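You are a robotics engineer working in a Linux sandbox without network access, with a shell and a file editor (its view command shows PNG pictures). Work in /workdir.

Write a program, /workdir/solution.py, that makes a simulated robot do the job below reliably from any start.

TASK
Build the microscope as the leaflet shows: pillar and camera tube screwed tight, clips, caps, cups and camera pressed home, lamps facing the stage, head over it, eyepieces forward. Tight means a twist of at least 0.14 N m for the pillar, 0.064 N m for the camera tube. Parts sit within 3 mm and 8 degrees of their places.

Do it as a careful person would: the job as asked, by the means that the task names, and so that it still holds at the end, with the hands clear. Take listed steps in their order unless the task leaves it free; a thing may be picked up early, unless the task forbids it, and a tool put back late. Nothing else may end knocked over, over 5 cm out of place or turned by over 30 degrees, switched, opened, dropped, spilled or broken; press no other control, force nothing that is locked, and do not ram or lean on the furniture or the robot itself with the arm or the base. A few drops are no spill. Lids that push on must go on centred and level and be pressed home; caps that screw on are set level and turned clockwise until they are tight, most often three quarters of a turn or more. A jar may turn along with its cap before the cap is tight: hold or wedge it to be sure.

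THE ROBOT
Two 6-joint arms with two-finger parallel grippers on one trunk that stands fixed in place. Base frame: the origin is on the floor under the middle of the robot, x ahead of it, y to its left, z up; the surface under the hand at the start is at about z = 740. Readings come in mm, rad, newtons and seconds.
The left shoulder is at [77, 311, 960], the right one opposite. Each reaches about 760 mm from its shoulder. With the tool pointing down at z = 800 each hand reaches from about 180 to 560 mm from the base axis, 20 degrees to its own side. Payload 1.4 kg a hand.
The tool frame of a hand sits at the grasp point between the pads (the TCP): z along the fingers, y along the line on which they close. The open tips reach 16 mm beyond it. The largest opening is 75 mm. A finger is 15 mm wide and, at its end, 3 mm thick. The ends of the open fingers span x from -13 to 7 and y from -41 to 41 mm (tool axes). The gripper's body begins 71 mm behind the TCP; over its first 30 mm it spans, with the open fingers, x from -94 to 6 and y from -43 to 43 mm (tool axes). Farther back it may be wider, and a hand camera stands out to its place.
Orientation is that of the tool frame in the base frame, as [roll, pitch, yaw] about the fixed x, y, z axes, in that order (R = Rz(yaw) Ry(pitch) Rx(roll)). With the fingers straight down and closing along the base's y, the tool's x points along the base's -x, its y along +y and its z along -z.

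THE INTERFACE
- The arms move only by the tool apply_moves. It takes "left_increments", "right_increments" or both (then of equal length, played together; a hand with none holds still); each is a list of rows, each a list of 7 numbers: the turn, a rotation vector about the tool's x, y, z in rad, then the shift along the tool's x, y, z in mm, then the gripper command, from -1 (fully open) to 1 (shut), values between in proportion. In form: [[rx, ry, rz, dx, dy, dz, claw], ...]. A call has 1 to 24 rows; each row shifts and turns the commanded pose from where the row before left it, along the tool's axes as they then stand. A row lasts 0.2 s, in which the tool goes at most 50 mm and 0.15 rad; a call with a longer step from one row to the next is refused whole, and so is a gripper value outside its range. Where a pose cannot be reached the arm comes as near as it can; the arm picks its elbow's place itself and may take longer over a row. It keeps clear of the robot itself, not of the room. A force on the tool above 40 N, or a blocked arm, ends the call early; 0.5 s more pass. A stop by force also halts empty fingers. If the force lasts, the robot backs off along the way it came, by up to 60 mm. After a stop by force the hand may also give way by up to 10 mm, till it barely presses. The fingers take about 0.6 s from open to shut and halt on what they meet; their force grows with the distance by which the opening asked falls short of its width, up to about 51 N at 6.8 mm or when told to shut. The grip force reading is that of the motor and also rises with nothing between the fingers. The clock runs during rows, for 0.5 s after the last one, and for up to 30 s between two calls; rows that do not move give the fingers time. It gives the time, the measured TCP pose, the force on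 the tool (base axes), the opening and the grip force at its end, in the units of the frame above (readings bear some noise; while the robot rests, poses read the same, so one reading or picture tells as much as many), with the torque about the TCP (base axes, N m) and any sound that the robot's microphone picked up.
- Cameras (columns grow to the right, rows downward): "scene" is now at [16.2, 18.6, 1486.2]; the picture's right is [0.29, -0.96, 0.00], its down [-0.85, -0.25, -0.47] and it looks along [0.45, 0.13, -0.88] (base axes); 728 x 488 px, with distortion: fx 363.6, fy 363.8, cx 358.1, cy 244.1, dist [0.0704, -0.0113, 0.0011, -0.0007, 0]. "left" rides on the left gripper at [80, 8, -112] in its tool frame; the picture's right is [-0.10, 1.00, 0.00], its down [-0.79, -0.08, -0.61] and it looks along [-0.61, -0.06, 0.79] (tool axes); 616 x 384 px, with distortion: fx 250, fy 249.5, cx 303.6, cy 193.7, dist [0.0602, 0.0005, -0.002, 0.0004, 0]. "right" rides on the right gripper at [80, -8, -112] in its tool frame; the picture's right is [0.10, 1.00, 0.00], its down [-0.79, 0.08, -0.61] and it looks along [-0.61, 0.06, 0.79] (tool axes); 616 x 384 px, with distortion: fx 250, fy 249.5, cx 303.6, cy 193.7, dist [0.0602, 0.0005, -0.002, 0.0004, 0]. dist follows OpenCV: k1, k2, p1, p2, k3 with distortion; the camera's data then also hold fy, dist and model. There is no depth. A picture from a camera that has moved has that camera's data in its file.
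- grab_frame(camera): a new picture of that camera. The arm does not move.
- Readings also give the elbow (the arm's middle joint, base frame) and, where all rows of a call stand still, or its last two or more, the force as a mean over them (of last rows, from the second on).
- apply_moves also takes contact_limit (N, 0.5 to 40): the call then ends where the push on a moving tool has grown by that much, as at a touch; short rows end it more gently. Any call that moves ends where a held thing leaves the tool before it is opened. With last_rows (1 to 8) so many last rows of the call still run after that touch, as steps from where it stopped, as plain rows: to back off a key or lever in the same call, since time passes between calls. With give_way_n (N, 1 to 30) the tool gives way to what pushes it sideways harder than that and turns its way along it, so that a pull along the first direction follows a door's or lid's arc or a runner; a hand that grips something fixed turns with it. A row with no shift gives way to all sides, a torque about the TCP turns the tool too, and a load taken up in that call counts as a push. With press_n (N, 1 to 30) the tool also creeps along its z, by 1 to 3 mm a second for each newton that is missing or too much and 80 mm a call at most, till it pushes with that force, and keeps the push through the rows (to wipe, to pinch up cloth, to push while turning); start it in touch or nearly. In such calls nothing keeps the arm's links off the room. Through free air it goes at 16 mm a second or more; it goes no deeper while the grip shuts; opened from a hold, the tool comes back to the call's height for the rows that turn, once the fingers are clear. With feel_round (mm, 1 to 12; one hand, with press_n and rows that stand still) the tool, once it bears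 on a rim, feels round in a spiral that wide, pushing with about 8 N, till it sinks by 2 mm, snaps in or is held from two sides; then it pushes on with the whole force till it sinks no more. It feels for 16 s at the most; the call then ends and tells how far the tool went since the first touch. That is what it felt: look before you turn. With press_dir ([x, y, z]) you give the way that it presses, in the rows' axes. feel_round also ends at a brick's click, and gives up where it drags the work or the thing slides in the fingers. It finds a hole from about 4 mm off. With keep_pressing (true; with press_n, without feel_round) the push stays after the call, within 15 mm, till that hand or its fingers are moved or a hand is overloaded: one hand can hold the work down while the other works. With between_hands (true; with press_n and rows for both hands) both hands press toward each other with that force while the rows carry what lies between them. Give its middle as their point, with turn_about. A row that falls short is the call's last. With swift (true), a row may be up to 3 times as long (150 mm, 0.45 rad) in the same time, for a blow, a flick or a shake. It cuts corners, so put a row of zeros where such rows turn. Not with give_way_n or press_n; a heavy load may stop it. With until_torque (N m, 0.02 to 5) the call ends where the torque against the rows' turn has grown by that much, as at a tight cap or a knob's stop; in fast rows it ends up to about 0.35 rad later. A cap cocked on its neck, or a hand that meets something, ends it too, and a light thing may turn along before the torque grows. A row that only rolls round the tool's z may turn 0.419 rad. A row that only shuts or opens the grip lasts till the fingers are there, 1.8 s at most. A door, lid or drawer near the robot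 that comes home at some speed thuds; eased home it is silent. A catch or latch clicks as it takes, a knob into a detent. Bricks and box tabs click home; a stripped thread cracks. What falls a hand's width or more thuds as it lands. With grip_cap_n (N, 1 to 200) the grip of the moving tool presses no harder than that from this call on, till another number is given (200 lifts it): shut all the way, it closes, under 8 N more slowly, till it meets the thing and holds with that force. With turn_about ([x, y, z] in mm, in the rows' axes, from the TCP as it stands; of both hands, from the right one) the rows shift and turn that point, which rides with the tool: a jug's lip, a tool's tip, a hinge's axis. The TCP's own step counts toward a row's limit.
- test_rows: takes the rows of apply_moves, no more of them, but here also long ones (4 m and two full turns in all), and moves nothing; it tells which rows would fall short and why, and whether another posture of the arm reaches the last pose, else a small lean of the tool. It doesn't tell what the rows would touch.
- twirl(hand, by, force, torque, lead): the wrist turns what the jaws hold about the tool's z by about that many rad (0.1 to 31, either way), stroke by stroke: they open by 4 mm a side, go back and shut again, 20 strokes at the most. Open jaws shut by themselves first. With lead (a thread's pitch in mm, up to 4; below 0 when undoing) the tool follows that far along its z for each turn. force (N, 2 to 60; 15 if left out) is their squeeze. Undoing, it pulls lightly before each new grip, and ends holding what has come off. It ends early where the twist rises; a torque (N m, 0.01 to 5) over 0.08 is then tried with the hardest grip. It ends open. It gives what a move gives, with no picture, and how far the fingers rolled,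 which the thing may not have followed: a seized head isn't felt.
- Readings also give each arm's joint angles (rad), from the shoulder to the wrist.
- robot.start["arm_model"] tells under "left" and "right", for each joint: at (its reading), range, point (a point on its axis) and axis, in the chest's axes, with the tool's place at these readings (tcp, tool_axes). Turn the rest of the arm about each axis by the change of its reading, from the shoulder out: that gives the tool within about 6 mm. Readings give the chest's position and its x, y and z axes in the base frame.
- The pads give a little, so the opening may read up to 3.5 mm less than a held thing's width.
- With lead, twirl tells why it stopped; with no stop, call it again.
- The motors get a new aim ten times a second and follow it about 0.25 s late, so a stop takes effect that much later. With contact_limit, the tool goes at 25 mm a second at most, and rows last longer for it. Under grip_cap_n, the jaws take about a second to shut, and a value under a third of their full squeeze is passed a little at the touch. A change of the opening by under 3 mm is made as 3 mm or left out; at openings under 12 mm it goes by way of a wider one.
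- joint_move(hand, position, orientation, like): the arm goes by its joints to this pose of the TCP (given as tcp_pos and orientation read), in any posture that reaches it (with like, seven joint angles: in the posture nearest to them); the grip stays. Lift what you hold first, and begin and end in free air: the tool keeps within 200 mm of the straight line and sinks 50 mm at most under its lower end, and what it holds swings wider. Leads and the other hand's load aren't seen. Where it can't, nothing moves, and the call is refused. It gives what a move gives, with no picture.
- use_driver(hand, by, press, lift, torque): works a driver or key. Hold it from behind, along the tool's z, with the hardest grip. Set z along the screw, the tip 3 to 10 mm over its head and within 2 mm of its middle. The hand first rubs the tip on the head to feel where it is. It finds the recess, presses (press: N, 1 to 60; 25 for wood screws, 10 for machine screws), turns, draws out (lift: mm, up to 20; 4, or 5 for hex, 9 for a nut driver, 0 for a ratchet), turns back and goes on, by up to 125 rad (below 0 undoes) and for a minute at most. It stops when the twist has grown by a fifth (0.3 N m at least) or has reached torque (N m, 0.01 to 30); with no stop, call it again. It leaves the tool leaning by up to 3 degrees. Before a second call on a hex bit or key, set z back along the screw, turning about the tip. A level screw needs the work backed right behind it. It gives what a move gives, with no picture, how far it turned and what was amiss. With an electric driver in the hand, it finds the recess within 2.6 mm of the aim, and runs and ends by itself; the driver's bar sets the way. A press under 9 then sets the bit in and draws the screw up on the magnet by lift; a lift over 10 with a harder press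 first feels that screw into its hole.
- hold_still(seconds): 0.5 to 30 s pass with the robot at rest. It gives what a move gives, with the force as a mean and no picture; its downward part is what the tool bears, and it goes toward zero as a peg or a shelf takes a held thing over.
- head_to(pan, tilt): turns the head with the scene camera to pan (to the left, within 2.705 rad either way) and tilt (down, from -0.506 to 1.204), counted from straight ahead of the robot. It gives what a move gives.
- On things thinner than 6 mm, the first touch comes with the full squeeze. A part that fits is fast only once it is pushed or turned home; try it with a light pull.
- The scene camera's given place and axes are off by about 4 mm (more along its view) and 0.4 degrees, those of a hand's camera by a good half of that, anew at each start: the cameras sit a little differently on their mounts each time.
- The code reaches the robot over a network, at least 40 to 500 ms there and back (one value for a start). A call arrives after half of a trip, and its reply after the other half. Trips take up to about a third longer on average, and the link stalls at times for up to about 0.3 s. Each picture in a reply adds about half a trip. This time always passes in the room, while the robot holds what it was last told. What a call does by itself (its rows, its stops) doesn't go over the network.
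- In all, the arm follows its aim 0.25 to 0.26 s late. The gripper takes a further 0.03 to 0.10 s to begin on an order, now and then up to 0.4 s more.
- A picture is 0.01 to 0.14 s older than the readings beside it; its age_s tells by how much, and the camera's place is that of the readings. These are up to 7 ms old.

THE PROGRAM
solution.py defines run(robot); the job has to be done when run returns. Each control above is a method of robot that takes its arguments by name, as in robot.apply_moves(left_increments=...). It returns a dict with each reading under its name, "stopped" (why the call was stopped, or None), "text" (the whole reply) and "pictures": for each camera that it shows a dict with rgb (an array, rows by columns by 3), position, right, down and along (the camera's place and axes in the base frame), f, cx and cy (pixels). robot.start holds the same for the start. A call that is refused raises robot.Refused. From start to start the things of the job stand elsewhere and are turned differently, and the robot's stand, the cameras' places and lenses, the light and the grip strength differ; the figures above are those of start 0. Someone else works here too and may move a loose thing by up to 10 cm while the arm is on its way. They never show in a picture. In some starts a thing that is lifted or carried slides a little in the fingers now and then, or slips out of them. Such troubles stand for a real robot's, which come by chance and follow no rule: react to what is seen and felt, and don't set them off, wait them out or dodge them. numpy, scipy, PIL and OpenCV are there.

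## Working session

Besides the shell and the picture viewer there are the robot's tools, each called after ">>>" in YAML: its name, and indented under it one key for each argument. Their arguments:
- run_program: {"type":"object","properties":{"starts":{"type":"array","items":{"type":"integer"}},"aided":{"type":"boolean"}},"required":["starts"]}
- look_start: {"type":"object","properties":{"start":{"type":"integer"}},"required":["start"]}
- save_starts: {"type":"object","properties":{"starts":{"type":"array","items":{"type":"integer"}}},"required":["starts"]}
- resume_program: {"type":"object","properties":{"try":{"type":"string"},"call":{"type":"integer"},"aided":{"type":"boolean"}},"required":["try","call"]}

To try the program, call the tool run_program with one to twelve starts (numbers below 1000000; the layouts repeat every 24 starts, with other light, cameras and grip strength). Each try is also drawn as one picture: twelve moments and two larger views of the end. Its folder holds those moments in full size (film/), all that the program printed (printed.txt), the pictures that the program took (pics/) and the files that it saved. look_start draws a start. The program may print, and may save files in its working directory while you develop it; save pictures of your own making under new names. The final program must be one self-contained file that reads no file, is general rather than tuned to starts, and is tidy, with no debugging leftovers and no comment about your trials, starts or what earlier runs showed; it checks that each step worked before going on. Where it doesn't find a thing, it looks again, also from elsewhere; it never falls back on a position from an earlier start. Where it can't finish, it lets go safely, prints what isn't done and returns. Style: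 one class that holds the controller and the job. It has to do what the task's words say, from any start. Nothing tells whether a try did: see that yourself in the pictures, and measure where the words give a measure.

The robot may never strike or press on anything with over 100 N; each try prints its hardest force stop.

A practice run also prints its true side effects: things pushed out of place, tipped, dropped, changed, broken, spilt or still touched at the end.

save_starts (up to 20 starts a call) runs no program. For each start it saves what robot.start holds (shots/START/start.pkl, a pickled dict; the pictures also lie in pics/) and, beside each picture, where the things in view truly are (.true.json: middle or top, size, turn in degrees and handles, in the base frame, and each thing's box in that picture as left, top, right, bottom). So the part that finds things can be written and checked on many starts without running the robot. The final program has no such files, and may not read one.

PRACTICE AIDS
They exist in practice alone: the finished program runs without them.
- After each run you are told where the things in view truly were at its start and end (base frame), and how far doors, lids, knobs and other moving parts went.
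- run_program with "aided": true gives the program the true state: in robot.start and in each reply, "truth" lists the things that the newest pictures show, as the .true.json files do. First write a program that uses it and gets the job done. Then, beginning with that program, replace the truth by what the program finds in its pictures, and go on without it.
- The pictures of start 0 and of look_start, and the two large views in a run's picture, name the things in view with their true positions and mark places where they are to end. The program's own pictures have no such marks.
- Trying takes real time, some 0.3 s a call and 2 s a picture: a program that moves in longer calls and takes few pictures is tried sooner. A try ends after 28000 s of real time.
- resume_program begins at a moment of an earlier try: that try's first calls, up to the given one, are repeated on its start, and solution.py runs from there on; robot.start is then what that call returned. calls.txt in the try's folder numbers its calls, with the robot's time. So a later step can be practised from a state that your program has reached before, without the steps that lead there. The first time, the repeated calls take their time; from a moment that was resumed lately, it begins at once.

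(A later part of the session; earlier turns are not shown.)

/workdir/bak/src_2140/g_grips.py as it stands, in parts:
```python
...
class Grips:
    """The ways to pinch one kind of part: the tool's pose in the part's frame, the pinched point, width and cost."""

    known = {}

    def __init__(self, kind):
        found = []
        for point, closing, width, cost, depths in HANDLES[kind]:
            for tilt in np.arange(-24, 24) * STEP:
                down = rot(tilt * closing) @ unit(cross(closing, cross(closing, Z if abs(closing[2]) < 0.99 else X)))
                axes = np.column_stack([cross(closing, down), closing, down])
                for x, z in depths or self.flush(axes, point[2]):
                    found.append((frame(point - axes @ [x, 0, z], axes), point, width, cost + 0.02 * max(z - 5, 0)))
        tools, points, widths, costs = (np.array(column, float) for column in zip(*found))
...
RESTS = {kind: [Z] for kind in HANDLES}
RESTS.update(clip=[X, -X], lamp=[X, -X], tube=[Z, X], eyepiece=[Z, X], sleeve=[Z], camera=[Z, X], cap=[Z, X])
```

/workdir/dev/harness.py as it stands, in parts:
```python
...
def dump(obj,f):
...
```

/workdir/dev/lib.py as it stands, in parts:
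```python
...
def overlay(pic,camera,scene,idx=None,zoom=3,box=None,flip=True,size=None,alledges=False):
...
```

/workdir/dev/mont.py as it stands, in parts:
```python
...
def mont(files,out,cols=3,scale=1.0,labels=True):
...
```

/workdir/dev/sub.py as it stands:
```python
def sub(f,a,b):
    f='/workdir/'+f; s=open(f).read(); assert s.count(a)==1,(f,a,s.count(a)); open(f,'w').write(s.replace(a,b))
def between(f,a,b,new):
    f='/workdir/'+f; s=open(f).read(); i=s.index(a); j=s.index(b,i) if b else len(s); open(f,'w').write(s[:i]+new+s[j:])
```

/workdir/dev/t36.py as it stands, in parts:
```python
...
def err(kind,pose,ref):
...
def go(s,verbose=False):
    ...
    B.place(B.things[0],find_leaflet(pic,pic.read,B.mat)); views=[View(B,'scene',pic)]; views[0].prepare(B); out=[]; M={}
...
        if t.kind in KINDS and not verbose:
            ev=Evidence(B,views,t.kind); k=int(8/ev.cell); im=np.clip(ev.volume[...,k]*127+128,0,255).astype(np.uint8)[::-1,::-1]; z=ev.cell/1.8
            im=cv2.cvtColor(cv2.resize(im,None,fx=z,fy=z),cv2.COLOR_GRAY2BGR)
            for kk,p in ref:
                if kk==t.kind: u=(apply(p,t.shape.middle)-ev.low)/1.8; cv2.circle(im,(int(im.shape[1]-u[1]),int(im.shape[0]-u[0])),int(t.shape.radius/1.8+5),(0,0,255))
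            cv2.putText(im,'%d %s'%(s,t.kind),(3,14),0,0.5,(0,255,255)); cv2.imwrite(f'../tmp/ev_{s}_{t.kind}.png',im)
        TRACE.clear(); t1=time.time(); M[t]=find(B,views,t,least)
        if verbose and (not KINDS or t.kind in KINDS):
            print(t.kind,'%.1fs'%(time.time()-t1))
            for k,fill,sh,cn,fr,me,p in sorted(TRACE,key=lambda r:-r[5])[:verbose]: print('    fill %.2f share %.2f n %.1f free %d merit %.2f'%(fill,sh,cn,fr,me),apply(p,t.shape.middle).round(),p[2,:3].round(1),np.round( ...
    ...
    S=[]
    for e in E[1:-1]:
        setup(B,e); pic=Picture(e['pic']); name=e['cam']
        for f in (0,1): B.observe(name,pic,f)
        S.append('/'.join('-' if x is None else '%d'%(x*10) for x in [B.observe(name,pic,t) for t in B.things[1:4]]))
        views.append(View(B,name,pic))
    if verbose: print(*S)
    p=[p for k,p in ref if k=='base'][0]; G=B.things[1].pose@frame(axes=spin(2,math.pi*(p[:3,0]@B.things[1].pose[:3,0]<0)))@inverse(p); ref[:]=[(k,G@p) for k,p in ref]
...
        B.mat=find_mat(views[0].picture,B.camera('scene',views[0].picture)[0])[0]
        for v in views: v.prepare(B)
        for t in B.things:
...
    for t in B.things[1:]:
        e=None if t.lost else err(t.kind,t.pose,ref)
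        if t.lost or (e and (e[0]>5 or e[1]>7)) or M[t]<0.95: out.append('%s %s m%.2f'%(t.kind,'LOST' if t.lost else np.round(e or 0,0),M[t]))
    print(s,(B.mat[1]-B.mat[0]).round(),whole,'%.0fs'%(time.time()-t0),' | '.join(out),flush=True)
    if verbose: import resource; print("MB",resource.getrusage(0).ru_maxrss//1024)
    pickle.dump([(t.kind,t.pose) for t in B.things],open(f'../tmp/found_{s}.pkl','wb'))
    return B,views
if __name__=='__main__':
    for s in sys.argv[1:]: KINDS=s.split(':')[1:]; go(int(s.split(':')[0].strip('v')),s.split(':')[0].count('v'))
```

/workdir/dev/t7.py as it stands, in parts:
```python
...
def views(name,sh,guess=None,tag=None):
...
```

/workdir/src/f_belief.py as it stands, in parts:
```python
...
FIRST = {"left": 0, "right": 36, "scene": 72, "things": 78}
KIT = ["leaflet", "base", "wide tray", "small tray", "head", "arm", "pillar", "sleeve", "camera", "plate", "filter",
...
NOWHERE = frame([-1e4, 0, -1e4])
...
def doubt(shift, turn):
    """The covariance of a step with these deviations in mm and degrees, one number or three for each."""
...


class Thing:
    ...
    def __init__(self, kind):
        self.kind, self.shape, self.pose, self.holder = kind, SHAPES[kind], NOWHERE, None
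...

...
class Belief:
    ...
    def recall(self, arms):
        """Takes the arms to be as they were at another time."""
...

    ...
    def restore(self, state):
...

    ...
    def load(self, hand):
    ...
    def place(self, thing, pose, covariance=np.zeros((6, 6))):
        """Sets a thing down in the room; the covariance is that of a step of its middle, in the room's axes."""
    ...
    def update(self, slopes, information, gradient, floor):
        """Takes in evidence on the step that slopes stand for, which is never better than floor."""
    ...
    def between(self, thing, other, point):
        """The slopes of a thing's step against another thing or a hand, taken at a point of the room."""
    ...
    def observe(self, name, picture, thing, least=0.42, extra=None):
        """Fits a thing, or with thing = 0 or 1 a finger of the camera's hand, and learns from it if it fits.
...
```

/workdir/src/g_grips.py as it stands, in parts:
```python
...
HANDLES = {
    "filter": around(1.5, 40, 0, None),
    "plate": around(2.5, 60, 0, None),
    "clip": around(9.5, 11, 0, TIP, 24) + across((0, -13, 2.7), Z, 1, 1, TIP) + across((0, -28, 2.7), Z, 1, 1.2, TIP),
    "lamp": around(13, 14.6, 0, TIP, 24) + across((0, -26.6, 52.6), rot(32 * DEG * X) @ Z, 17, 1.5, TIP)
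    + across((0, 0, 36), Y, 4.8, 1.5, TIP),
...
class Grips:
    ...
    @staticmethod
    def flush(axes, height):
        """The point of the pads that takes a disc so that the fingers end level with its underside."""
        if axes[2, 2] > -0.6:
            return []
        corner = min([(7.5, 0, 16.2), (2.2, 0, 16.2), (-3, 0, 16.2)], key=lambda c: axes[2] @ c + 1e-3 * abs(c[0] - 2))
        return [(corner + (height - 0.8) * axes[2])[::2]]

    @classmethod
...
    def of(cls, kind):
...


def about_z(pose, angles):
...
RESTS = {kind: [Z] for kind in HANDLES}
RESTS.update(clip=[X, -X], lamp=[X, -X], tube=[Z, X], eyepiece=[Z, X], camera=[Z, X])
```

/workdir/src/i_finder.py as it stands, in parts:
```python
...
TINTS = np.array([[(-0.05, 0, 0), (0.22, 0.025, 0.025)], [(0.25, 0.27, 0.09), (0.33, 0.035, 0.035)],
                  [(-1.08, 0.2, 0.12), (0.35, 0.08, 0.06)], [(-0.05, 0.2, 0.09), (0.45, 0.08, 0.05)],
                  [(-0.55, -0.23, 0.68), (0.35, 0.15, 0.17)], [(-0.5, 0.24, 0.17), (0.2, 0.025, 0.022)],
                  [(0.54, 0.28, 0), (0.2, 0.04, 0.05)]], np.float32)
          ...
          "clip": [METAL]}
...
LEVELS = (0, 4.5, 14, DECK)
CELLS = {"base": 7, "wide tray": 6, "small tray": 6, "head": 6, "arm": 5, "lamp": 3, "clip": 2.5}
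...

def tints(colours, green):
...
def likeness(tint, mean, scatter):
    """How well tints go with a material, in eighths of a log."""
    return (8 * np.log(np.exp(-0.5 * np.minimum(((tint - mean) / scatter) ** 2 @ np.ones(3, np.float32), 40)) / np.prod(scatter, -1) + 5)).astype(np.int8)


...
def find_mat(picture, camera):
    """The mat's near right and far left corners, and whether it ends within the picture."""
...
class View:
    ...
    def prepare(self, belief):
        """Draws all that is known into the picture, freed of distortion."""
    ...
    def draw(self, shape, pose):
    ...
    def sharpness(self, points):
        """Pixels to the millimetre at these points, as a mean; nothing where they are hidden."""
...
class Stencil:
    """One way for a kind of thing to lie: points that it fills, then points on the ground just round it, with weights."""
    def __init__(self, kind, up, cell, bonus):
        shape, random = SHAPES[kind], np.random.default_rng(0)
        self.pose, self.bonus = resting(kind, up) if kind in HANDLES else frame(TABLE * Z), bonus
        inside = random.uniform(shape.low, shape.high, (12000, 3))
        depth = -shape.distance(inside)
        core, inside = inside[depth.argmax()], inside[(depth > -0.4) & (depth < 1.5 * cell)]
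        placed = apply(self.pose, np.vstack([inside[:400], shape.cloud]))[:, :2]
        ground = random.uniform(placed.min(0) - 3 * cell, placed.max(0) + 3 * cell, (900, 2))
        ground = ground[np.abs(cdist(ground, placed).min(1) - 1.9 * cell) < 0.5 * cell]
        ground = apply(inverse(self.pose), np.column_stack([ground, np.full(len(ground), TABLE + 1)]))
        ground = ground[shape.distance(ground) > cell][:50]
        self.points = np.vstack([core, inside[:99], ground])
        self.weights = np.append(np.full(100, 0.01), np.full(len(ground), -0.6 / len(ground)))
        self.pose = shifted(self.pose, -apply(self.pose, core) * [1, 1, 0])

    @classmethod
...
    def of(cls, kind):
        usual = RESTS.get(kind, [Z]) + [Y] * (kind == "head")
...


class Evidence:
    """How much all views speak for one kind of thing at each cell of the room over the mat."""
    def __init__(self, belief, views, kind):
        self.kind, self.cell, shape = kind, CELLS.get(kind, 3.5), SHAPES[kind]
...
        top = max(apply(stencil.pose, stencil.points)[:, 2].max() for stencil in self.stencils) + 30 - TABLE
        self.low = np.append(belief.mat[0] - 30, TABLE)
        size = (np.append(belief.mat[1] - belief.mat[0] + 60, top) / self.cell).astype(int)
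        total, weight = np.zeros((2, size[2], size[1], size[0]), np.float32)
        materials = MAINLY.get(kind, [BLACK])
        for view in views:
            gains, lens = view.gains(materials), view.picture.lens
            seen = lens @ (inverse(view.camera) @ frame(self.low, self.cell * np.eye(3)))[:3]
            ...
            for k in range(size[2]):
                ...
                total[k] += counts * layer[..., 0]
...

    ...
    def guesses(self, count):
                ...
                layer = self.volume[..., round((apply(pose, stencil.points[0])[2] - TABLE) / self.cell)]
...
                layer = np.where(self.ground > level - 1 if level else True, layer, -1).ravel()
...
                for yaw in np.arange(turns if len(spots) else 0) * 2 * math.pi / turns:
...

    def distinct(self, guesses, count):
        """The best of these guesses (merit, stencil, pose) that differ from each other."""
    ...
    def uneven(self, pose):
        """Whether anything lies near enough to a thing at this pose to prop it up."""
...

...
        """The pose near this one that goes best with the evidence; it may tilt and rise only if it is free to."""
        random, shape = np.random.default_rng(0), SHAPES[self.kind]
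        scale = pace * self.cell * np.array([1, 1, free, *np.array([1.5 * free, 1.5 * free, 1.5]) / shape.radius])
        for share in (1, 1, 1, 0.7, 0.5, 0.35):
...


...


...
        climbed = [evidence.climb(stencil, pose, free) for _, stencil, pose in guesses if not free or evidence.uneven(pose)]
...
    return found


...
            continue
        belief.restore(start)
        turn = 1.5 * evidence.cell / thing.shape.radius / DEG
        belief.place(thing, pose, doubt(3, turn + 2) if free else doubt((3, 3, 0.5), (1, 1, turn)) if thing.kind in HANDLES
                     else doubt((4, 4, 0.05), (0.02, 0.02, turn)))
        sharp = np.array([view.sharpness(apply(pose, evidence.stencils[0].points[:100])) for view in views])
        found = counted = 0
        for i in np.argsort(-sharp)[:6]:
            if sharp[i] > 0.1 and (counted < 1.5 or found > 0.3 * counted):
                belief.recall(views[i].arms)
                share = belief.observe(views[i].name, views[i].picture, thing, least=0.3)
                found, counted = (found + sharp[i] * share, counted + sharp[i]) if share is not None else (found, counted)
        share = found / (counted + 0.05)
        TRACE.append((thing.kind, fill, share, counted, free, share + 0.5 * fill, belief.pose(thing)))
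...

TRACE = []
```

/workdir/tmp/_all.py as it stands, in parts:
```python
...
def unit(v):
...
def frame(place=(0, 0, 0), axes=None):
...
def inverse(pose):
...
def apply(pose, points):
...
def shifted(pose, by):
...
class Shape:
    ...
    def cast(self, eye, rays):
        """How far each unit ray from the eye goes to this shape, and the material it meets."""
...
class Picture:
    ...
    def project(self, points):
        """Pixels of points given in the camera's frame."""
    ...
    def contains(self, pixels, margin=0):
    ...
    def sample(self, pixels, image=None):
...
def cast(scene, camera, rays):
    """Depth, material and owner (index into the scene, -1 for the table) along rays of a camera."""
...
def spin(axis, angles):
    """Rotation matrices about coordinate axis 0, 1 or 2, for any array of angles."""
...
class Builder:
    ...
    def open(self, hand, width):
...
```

View /workdir/tmp/m.png

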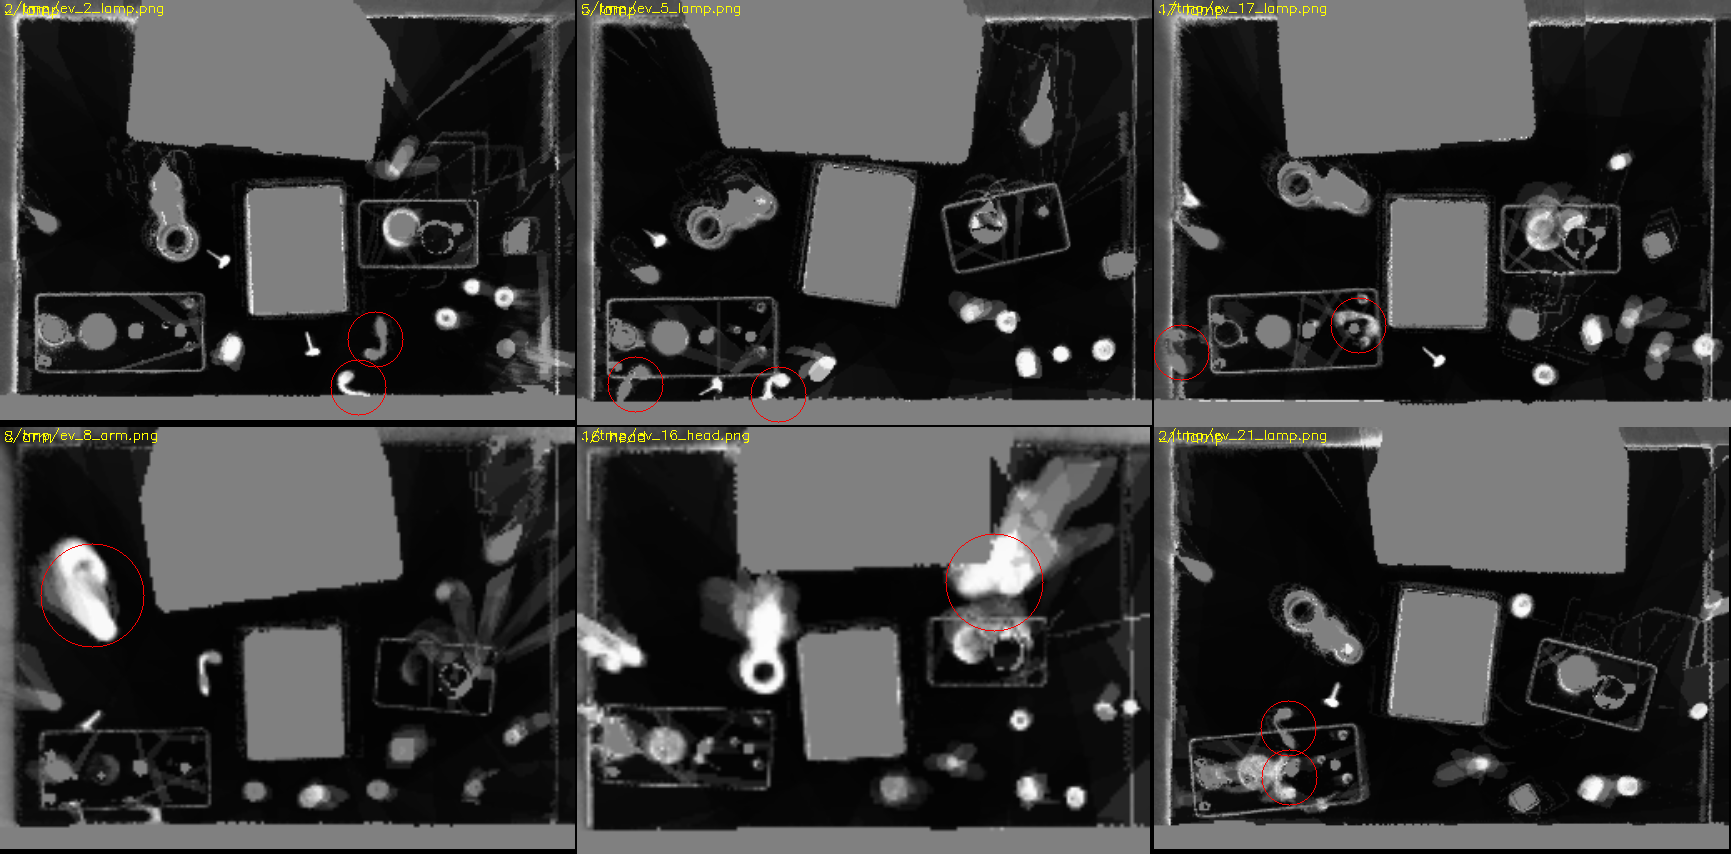

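```bash
cd /workdir/dev; export OMP_NUM_THREADS=1; python - <<'EOF'
from sub import *
sub('src/f_belief.py','''"filter", "lamp",
       "lamp", "eyepiece", "eyepiece", "tube", "cup", "cup", "cap", "clip", "clip"]''','''"filter",
       "eyepiece", "eyepiece", "tube", "cup", "cup", "cap", "lamp", "lamp", "clip", "clip"]''')
sub('src/f_belief.py','self.seat, self.pinched, self.clue, self.turns = None, None, None, 0.0','self.seat, self.pinched, self.clues, self.sure, self.turns = None, None, [], False, 0.0')
sub('src/i_finder.py','''                layer = np.where(self.ground > level - 1 if level else True, layer, -1).ravel()
''','''                layer = layer + 0.5 * cv2.dilate(np.ascontiguousarray(layer), np.ones((int(2 * shape.radius / self.cell) | 1,) * 2))
                layer = np.where(self.ground > level - 1 if level else True, layer, -1).ravel()
''')
sub('src/i_finder.py','''                spots = np.argpartition(-layer, 2500)[:2500]
                spots = spots[layer[spots] > 0]''','''                spots = np.argpartition(-layer, 3000)[:3000]
                spots = spots[layer[spots] > 0.25]''')
sub('src/i_finder.py','''LEVELS = (''','''HOMES = {"plate": ("wide tray", (0, 0, 14)), "filter": ("wide tray", (-80, 0, 14)), "pillar": ("small tray", (0, 0, 4.5))}
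LEVELS = (''')
between('src/i_finder.py','def find(belief, views, thing):','TRACE = []','''def reversed_(tray):
    """A tray's pose with its ends exchanged, which leaves its outline as it is."""
    return tray.pose @ frame(2 * tray.shape.middle * [1, 1, 0], spin(2, math.pi))


def trials(belief, evidence):
    """The poses that are worth a close fit, each with its merit so far and whether it is free to tilt."""
    guesses, found = evidence.guesses(16), []
    for tray in belief.of(HOMES[evidence.kind][0]) if evidence.kind in HOMES else ():
        for pose in () if tray.lost else (tray.pose, reversed_(tray)):
            fill, _, pose = evidence.climb(evidence.stencils[0], pose @ frame(HOMES[evidence.kind][1]), False, 0.5)
            found.append((fill + 0.5, pose, False))
    for free in (False, True) if evidence.kind in HANDLES else (False,):
        climbed = [evidence.climb(stencil, pose, free) for _, stencil, pose in guesses if not free or evidence.uneven(pose)]
        found += [(fill, pose, free) for fill, _, pose in evidence.distinct(climbed, 5 - free)]
    return found


def find(belief, views, thing, least):
    """Places a lost thing where the views speak most for it and its edges fit, if that has the least merit asked for."""
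    evidence, start, results = Evidence(belief, views, thing.kind), belief.state(), []
    for fill, pose, free in trials(belief, evidence):
        if any(0.5 * fill + 0.88 < result[0] for result in results):
            continue
        belief.restore(start)
        turn = 1.5 * evidence.cell / thing.shape.radius / DEG
        belief.place(thing, pose, doubt(3, turn + 2) if free else doubt((3, 3, 0.5), (1, 1, turn)) if thing.kind in HANDLES
                     else doubt((4, 4, 0.05), (0.02, 0.02, turn)))
        sharp = np.array([view.sharpness(apply(pose, evidence.stencils[0].points[:100])) for view in views])
        found = counted = 0
        for i in np.argsort(-sharp)[:6]:
            if sharp[i] > 0.1 and (counted < 1.5 or found > 0.3 * counted):
                belief.recall(views[i].arms)
                share = belief.observe(views[i].name, views[i].picture, thing, least=0.3)
                found, counted = (found + sharp[i] * share, counted + sharp[i]) if share is not None else (found, counted)
        share = found / (counted + 0.05)
        TRACE.append((thing.kind, fill, share, counted, free, share + 0.5 * fill, belief.pose(thing)))
        results.append((share + 0.5 * fill, share, counted, apply(pose, thing.shape.middle), belief.state()))
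    results.sort(key=lambda result: -result[0])
    merit, share, counted, _, state = results[0] if results else (0, 0, 0, None, start)
    belief.restore(state if merit > least and share > 0.33 else start)
    belief.recall(start[3])
    thing.clues, thing.sure = [result[3] for result in results], merit > 1.1 and counted > 2.2
    for view in () if thing.lost else views:
        view.draw(thing.shape, thing.pose)
    for tray in belief.of(HOMES[thing.kind][0]) if thing.kind in HOMES and not thing.lost else ():
        if np.linalg.norm(apply(reversed_(tray), HOMES[thing.kind][1]) - thing.pose[:3, 3]) < 7:
            belief.place(tray, reversed_(tray), doubt((2, 2, 0.05), (0.02, 0.02, 0.7)))
    return merit


def lacks(belief, name, picture, thing):
    """Whether a picture has the colours of what lies behind a thing rather than the thing's own."""
    scene, camera, index = belief.scene(), belief.camera(name, picture)[0], belief.things.index(thing)
    inside = apply(inverse(camera) @ scene[index][1], Stencil.of(thing.kind)[0].points[:100])
    pixels, (_, material, owner) = picture.project(inside), cast(scene, camera, unit(inside))
    behind = cast(scene[:index] + scene[index + 1:], camera, unit(inside))[1]
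    seen = (owner == index) & picture.contains(pixels, 3) & (inside[:, 2] > 20) & (behind < HAND) & (behind != material)
    if seen.sum() < 30:
        return False
    tint = tints(picture.sample(pixels[None, seen])[0], belief.greens[name])
    own, other = (likeness(tint, *TINTS[which[seen]].swapaxes(0, 1)) for which in (material, behind))
    return np.mean(other > own + 8) > 0.6


''')
sub('src/i_finder.py','/ np.prod(scatter) + 5)','/ np.prod(scatter, -1) + 5)')
sub('src/i_finder.py','np.exp(-0.5 * (((tint - mean) / scatter) ** 2).sum(-1))','np.exp(-0.5 * np.minimum(((tint - mean) / scatter) ** 2 @ np.ones(3, np.float32), 40))')
sub('src/i_finder.py','''    def climb(self, stencil, pose, free):''','''    def climb(self, stencil, pose, free, pace=1.0):''')
sub('src/i_finder.py','scale = self.cell * np.array([1, 1, free','scale = pace * self.cell * np.array([1, 1, free')
sub('src/i_finder.py','''        self.stencils = [Stencil(kind, up, self.cell, 0.1) for up in RESTS.get(kind, [Z]) + [Y] * (kind == "head")]
        self.stencils += [Stencil(kind, up, self.cell, 0) for up in LIES.get(kind, [])]
''','''        self.stencils = Stencil.of(kind)
''')
sub('src/i_finder.py','''        self.pose = shifted(self.pose, -apply(self.pose, core) * [1, 1, 0])
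''','''        self.pose = shifted(self.pose, -apply(self.pose, core) * [1, 1, 0])

    @classmethod
    @functools.cache
    def of(cls, kind):
        usual = RESTS.get(kind, [Z]) + [Y] * (kind == "head")
        return [cls(kind, up, CELLS.get(kind, 3.5), 0.1 * (i < len(usual))) for i, up in enumerate(usual + LIES.get(kind, []))]
''')
sub('src/i_finder.py','''LIES = {kind: [X, -X, Y, -Y, -Z] for kind in ("head", "arm")}
LIES.update(pillar=[X], sleeve=[X], camera=[-Z], cap=[-Z], tube=[-Z], eyepiece=[-Z], clip=[-Z])''','''LIES = {"head": [X, -X, -Y, -Z], "arm": [X, -X, -Z], "pillar": [X], "sleeve": [X], "camera": [-Z], "cap": [X], "tube": [-Z],
        "eyepiece": [-Z], "clip": [-Z]}''')
sub('src/g_grips.py',', camera=[Z, X], cap=[Z, X])',', camera=[Z, X])')
sub('src/g_grips.py',' sleeve=[Z],','')
sub('src/g_grips.py','''    @classmethod
    def of(cls, kind):
        if kind not in cls.known:
            cls.known[kind] = cls(kind)
        return cls.known[kind]
''','''    @classmethod
    @functools.cache
    def of(cls, kind):
        return cls(kind)
''')
sub('src/g_grips.py','''    known = {}

''','')
s=open('t36.py').read()
s=s.replace('def do(t):','def do(t,least=0.6):').replace('find(B,views,t)','find(B,views,t,least)')
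a=s.index("    for group in ("); b=s.index("        e=None if t.lost")
s=s[:a]+'''    for least in (1.05,0.9,0.7):
        if not any(t.lost for t in B.things): break
        B.mat=find_mat(views[0].picture,B.camera('scene',views[0].picture)[0])[0]
        for v in views: v.prepare(B)
        for t in B.things:
            if t.lost: do(t,least)
    for t in B.things[1:]:
'''+s[b:]
open('t36.py','w').write(s)
EOF
(python t36.py 0 1 2 3 4 5 6 7 8vvv:arm 9 10 11 > ../tmp/a.txt 2>&1 &  python t36.py 12 13 14 15 16 17 18 19 20 21 22 23 > ../tmp/b.txt 2>&1; wait); cat ../tmp/a.txt ../tmp/b.txt
```

```text
0 [698. 974.] True 17s 
1 [697. 977.] True 20s sleeve [5. 1.] m1.32
2 [698. 973.] True 16s 
3 [676. 975.] True 18s 
4 [700. 975.] True 17s clip [2. 9.] m1.06
5 [706. 976.] True 17s lamp [2. 9.] m1.10
6 [707. 979.] True 27s lamp [16. 50.] m1.16 | clip [544.  75.] m0.81
7 [702. 979.] True 24s small tray [  1. 180.] m1.17 | lamp [  1. 123.] m1.10 | clip [ 2. 12.] m1.00
8/5/6 8/-/7 8/6/7 7/5/- -/5/- 7/6/- -/5/- 8/7/- 8/-/7 8/5/6 8/-/7 -/-/6 -/-/6 -/-/7 8/-/6 8/6/-
arm 1.1s
    fill 0.98 share 0.73 n 2.8 free 0 merit 1.22 [715. 501. 762.] [ 0. -0.  1.] [2.4 0.2]
    fill 1.15 share 0.28 n 1.9 free 0 merit 0.85 [642. 466. 773.] [ 1. -0.  0.] [ 83.9 161.4]
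    fill 1.18 share 0.18 n 1.8 free 0 merit 0.77 [653. 481. 763.] [0. 0. 1.] [ 67.9 176.2]
8 [706. 980.] True 24s lamp [  2. 124.] m1.08 | clip [  3. 132.] m1.02 | clip LOST m0.70
MB 271
9 [698. 976.] True 18s small tray [  0. 180.] m1.24
10 [700. 973.] True 18s clip [  3. 178.] m1.29
11 [703. 976.] True 20s clip [  1. 151.] m1.17
12 [705. 980.] True 26s small tray [  1. 180.] m1.17 | pillar [14. 14.] m0.88
13 [704. 974.] True 15s 
14 [704. 974.] True 17s small tray [  1. 180.] m1.18 | lamp [ 6. 41.] m1.22
15 [701. 975.] True 16s small tray [  1. 180.] m1.21 | clip [  3. 176.] m1.22
16 [710. 979.] True 30s head [ 3. 91.] m1.09 | lamp [  4. 177.] m0.82 | clip LOST m0.62
17 [708. 980.] True 26s lamp LOST m0.70
18 [706. 980.] True 20s eyepiece [599.  94.] m1.11 | tube [641.   4.] m0.97
19 [703. 976.] True 18s 
20 [706. 980.] True 22s 
21 [702. 978.] True 30s eyepiece [204.  93.] m1.07 | lamp [  6. 134.] m1.27 | lamp [  2. 177.] m1.03
22 [705. 975.] True 18s 
23 [702. 977.] True 18s 
```

```bash
cd /workdir/dev; export OMP_NUM_THREADS=1; python - <<'EOF'
from sub import *
sub('src/f_belief.py','''"eyepiece", "eyepiece", "tube", "cup"''','''"tube", "eyepiece", "eyepiece", "cup"''')
sub('src/i_finder.py','- thing.pose[:3, 3]) < 7:','- thing.pose[:3, 3]) < 20:')
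sub('dev/t36.py','(1.05,0.9,0.7)','(1.15,0.95,0.75)')
sub('dev/t36.py',"    return B,views\n","""    ims=[]
    for t in B.things[4:]:
        e=None if t.lost else err(t.kind,t.pose,ref)
        if e and (e[0]>6 or e[1]>20):
            for v in views: v.prepare(B)
            sh=np.array([v.sharpness(apply(t.pose,t.shape.sparse)) for v in views])
            for i in np.argsort(-sh)[:2]:
                B.recall(views[i].arms); C=B.camera(views[i].name,views[i].picture)[0]; u=views[i].picture.project(apply(inverse(C)@t.pose,t.shape.middle)); r=t.shape.radius*sh[i]*1.3+8
                for idx in ([],[B.things.index(t)]):
                    im=overlay(views[i].picture,C,B.scene(),idx,110/r,(u[0]-r,u[1]-r,u[0]+r,u[1]+r)); cv2.putText(im,'%d %s'%(s,t.kind),(3,14),0,0.5,(0,255,255)); ims.append(im)
    pickle.dump(ims,open(f'../tmp/ims_{s}.pkl','wb'))
""")
EOF
(python t36.py 6 7 8 10 11 12 > ../tmp/a.txt 2>&1 &  python t36.py 14 15 16 18 21 > ../tmp/b.txt 2>&1; wait); cat ../tmp/a.txt ../tmp/b.txt; python -c "
from mont import mont; import pickle
mont([i for s in (6,7,8,10,11,12,14,15,16,18,21) for i in pickle.load(open(f'../tmp/ims_{s}.pkl','rb'))],'../tmp/m.png',8)"
```

```text
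6 [707. 980.] True 30s lamp [16. 49.] m1.16 | clip [541.  81.] m0.86
7 [703. 979.] True 28s lamp [  1. 122.] m1.11
8 [707. 980.] True 25s lamp [  2. 124.] m1.08 | clip [  3. 132.] m1.01 | clip LOST m0.71
10 [700. 973.] True 17s clip [  3. 178.] m1.29
11 [704. 979.] True 21s clip [  1. 151.] m1.17
12 [705. 980.] True 27s pillar [14. 14.] m0.86
14 [705. 976.] True 23s lamp [ 6. 41.] m1.22
15 [701. 975.] True 18s clip [  3. 176.] m1.22
16 [710. 980.] True 35s head [ 2. 91.] m1.28 | lamp [  6. 175.] m0.82 | clip [ 37. 128.] m0.76
18 [706. 980.] True 27s clip [ 0. 13.] m1.09
21 [702. 978.] True 27s lamp [  6. 134.] m1.27 | lamp [  2. 177.] m1.02
```

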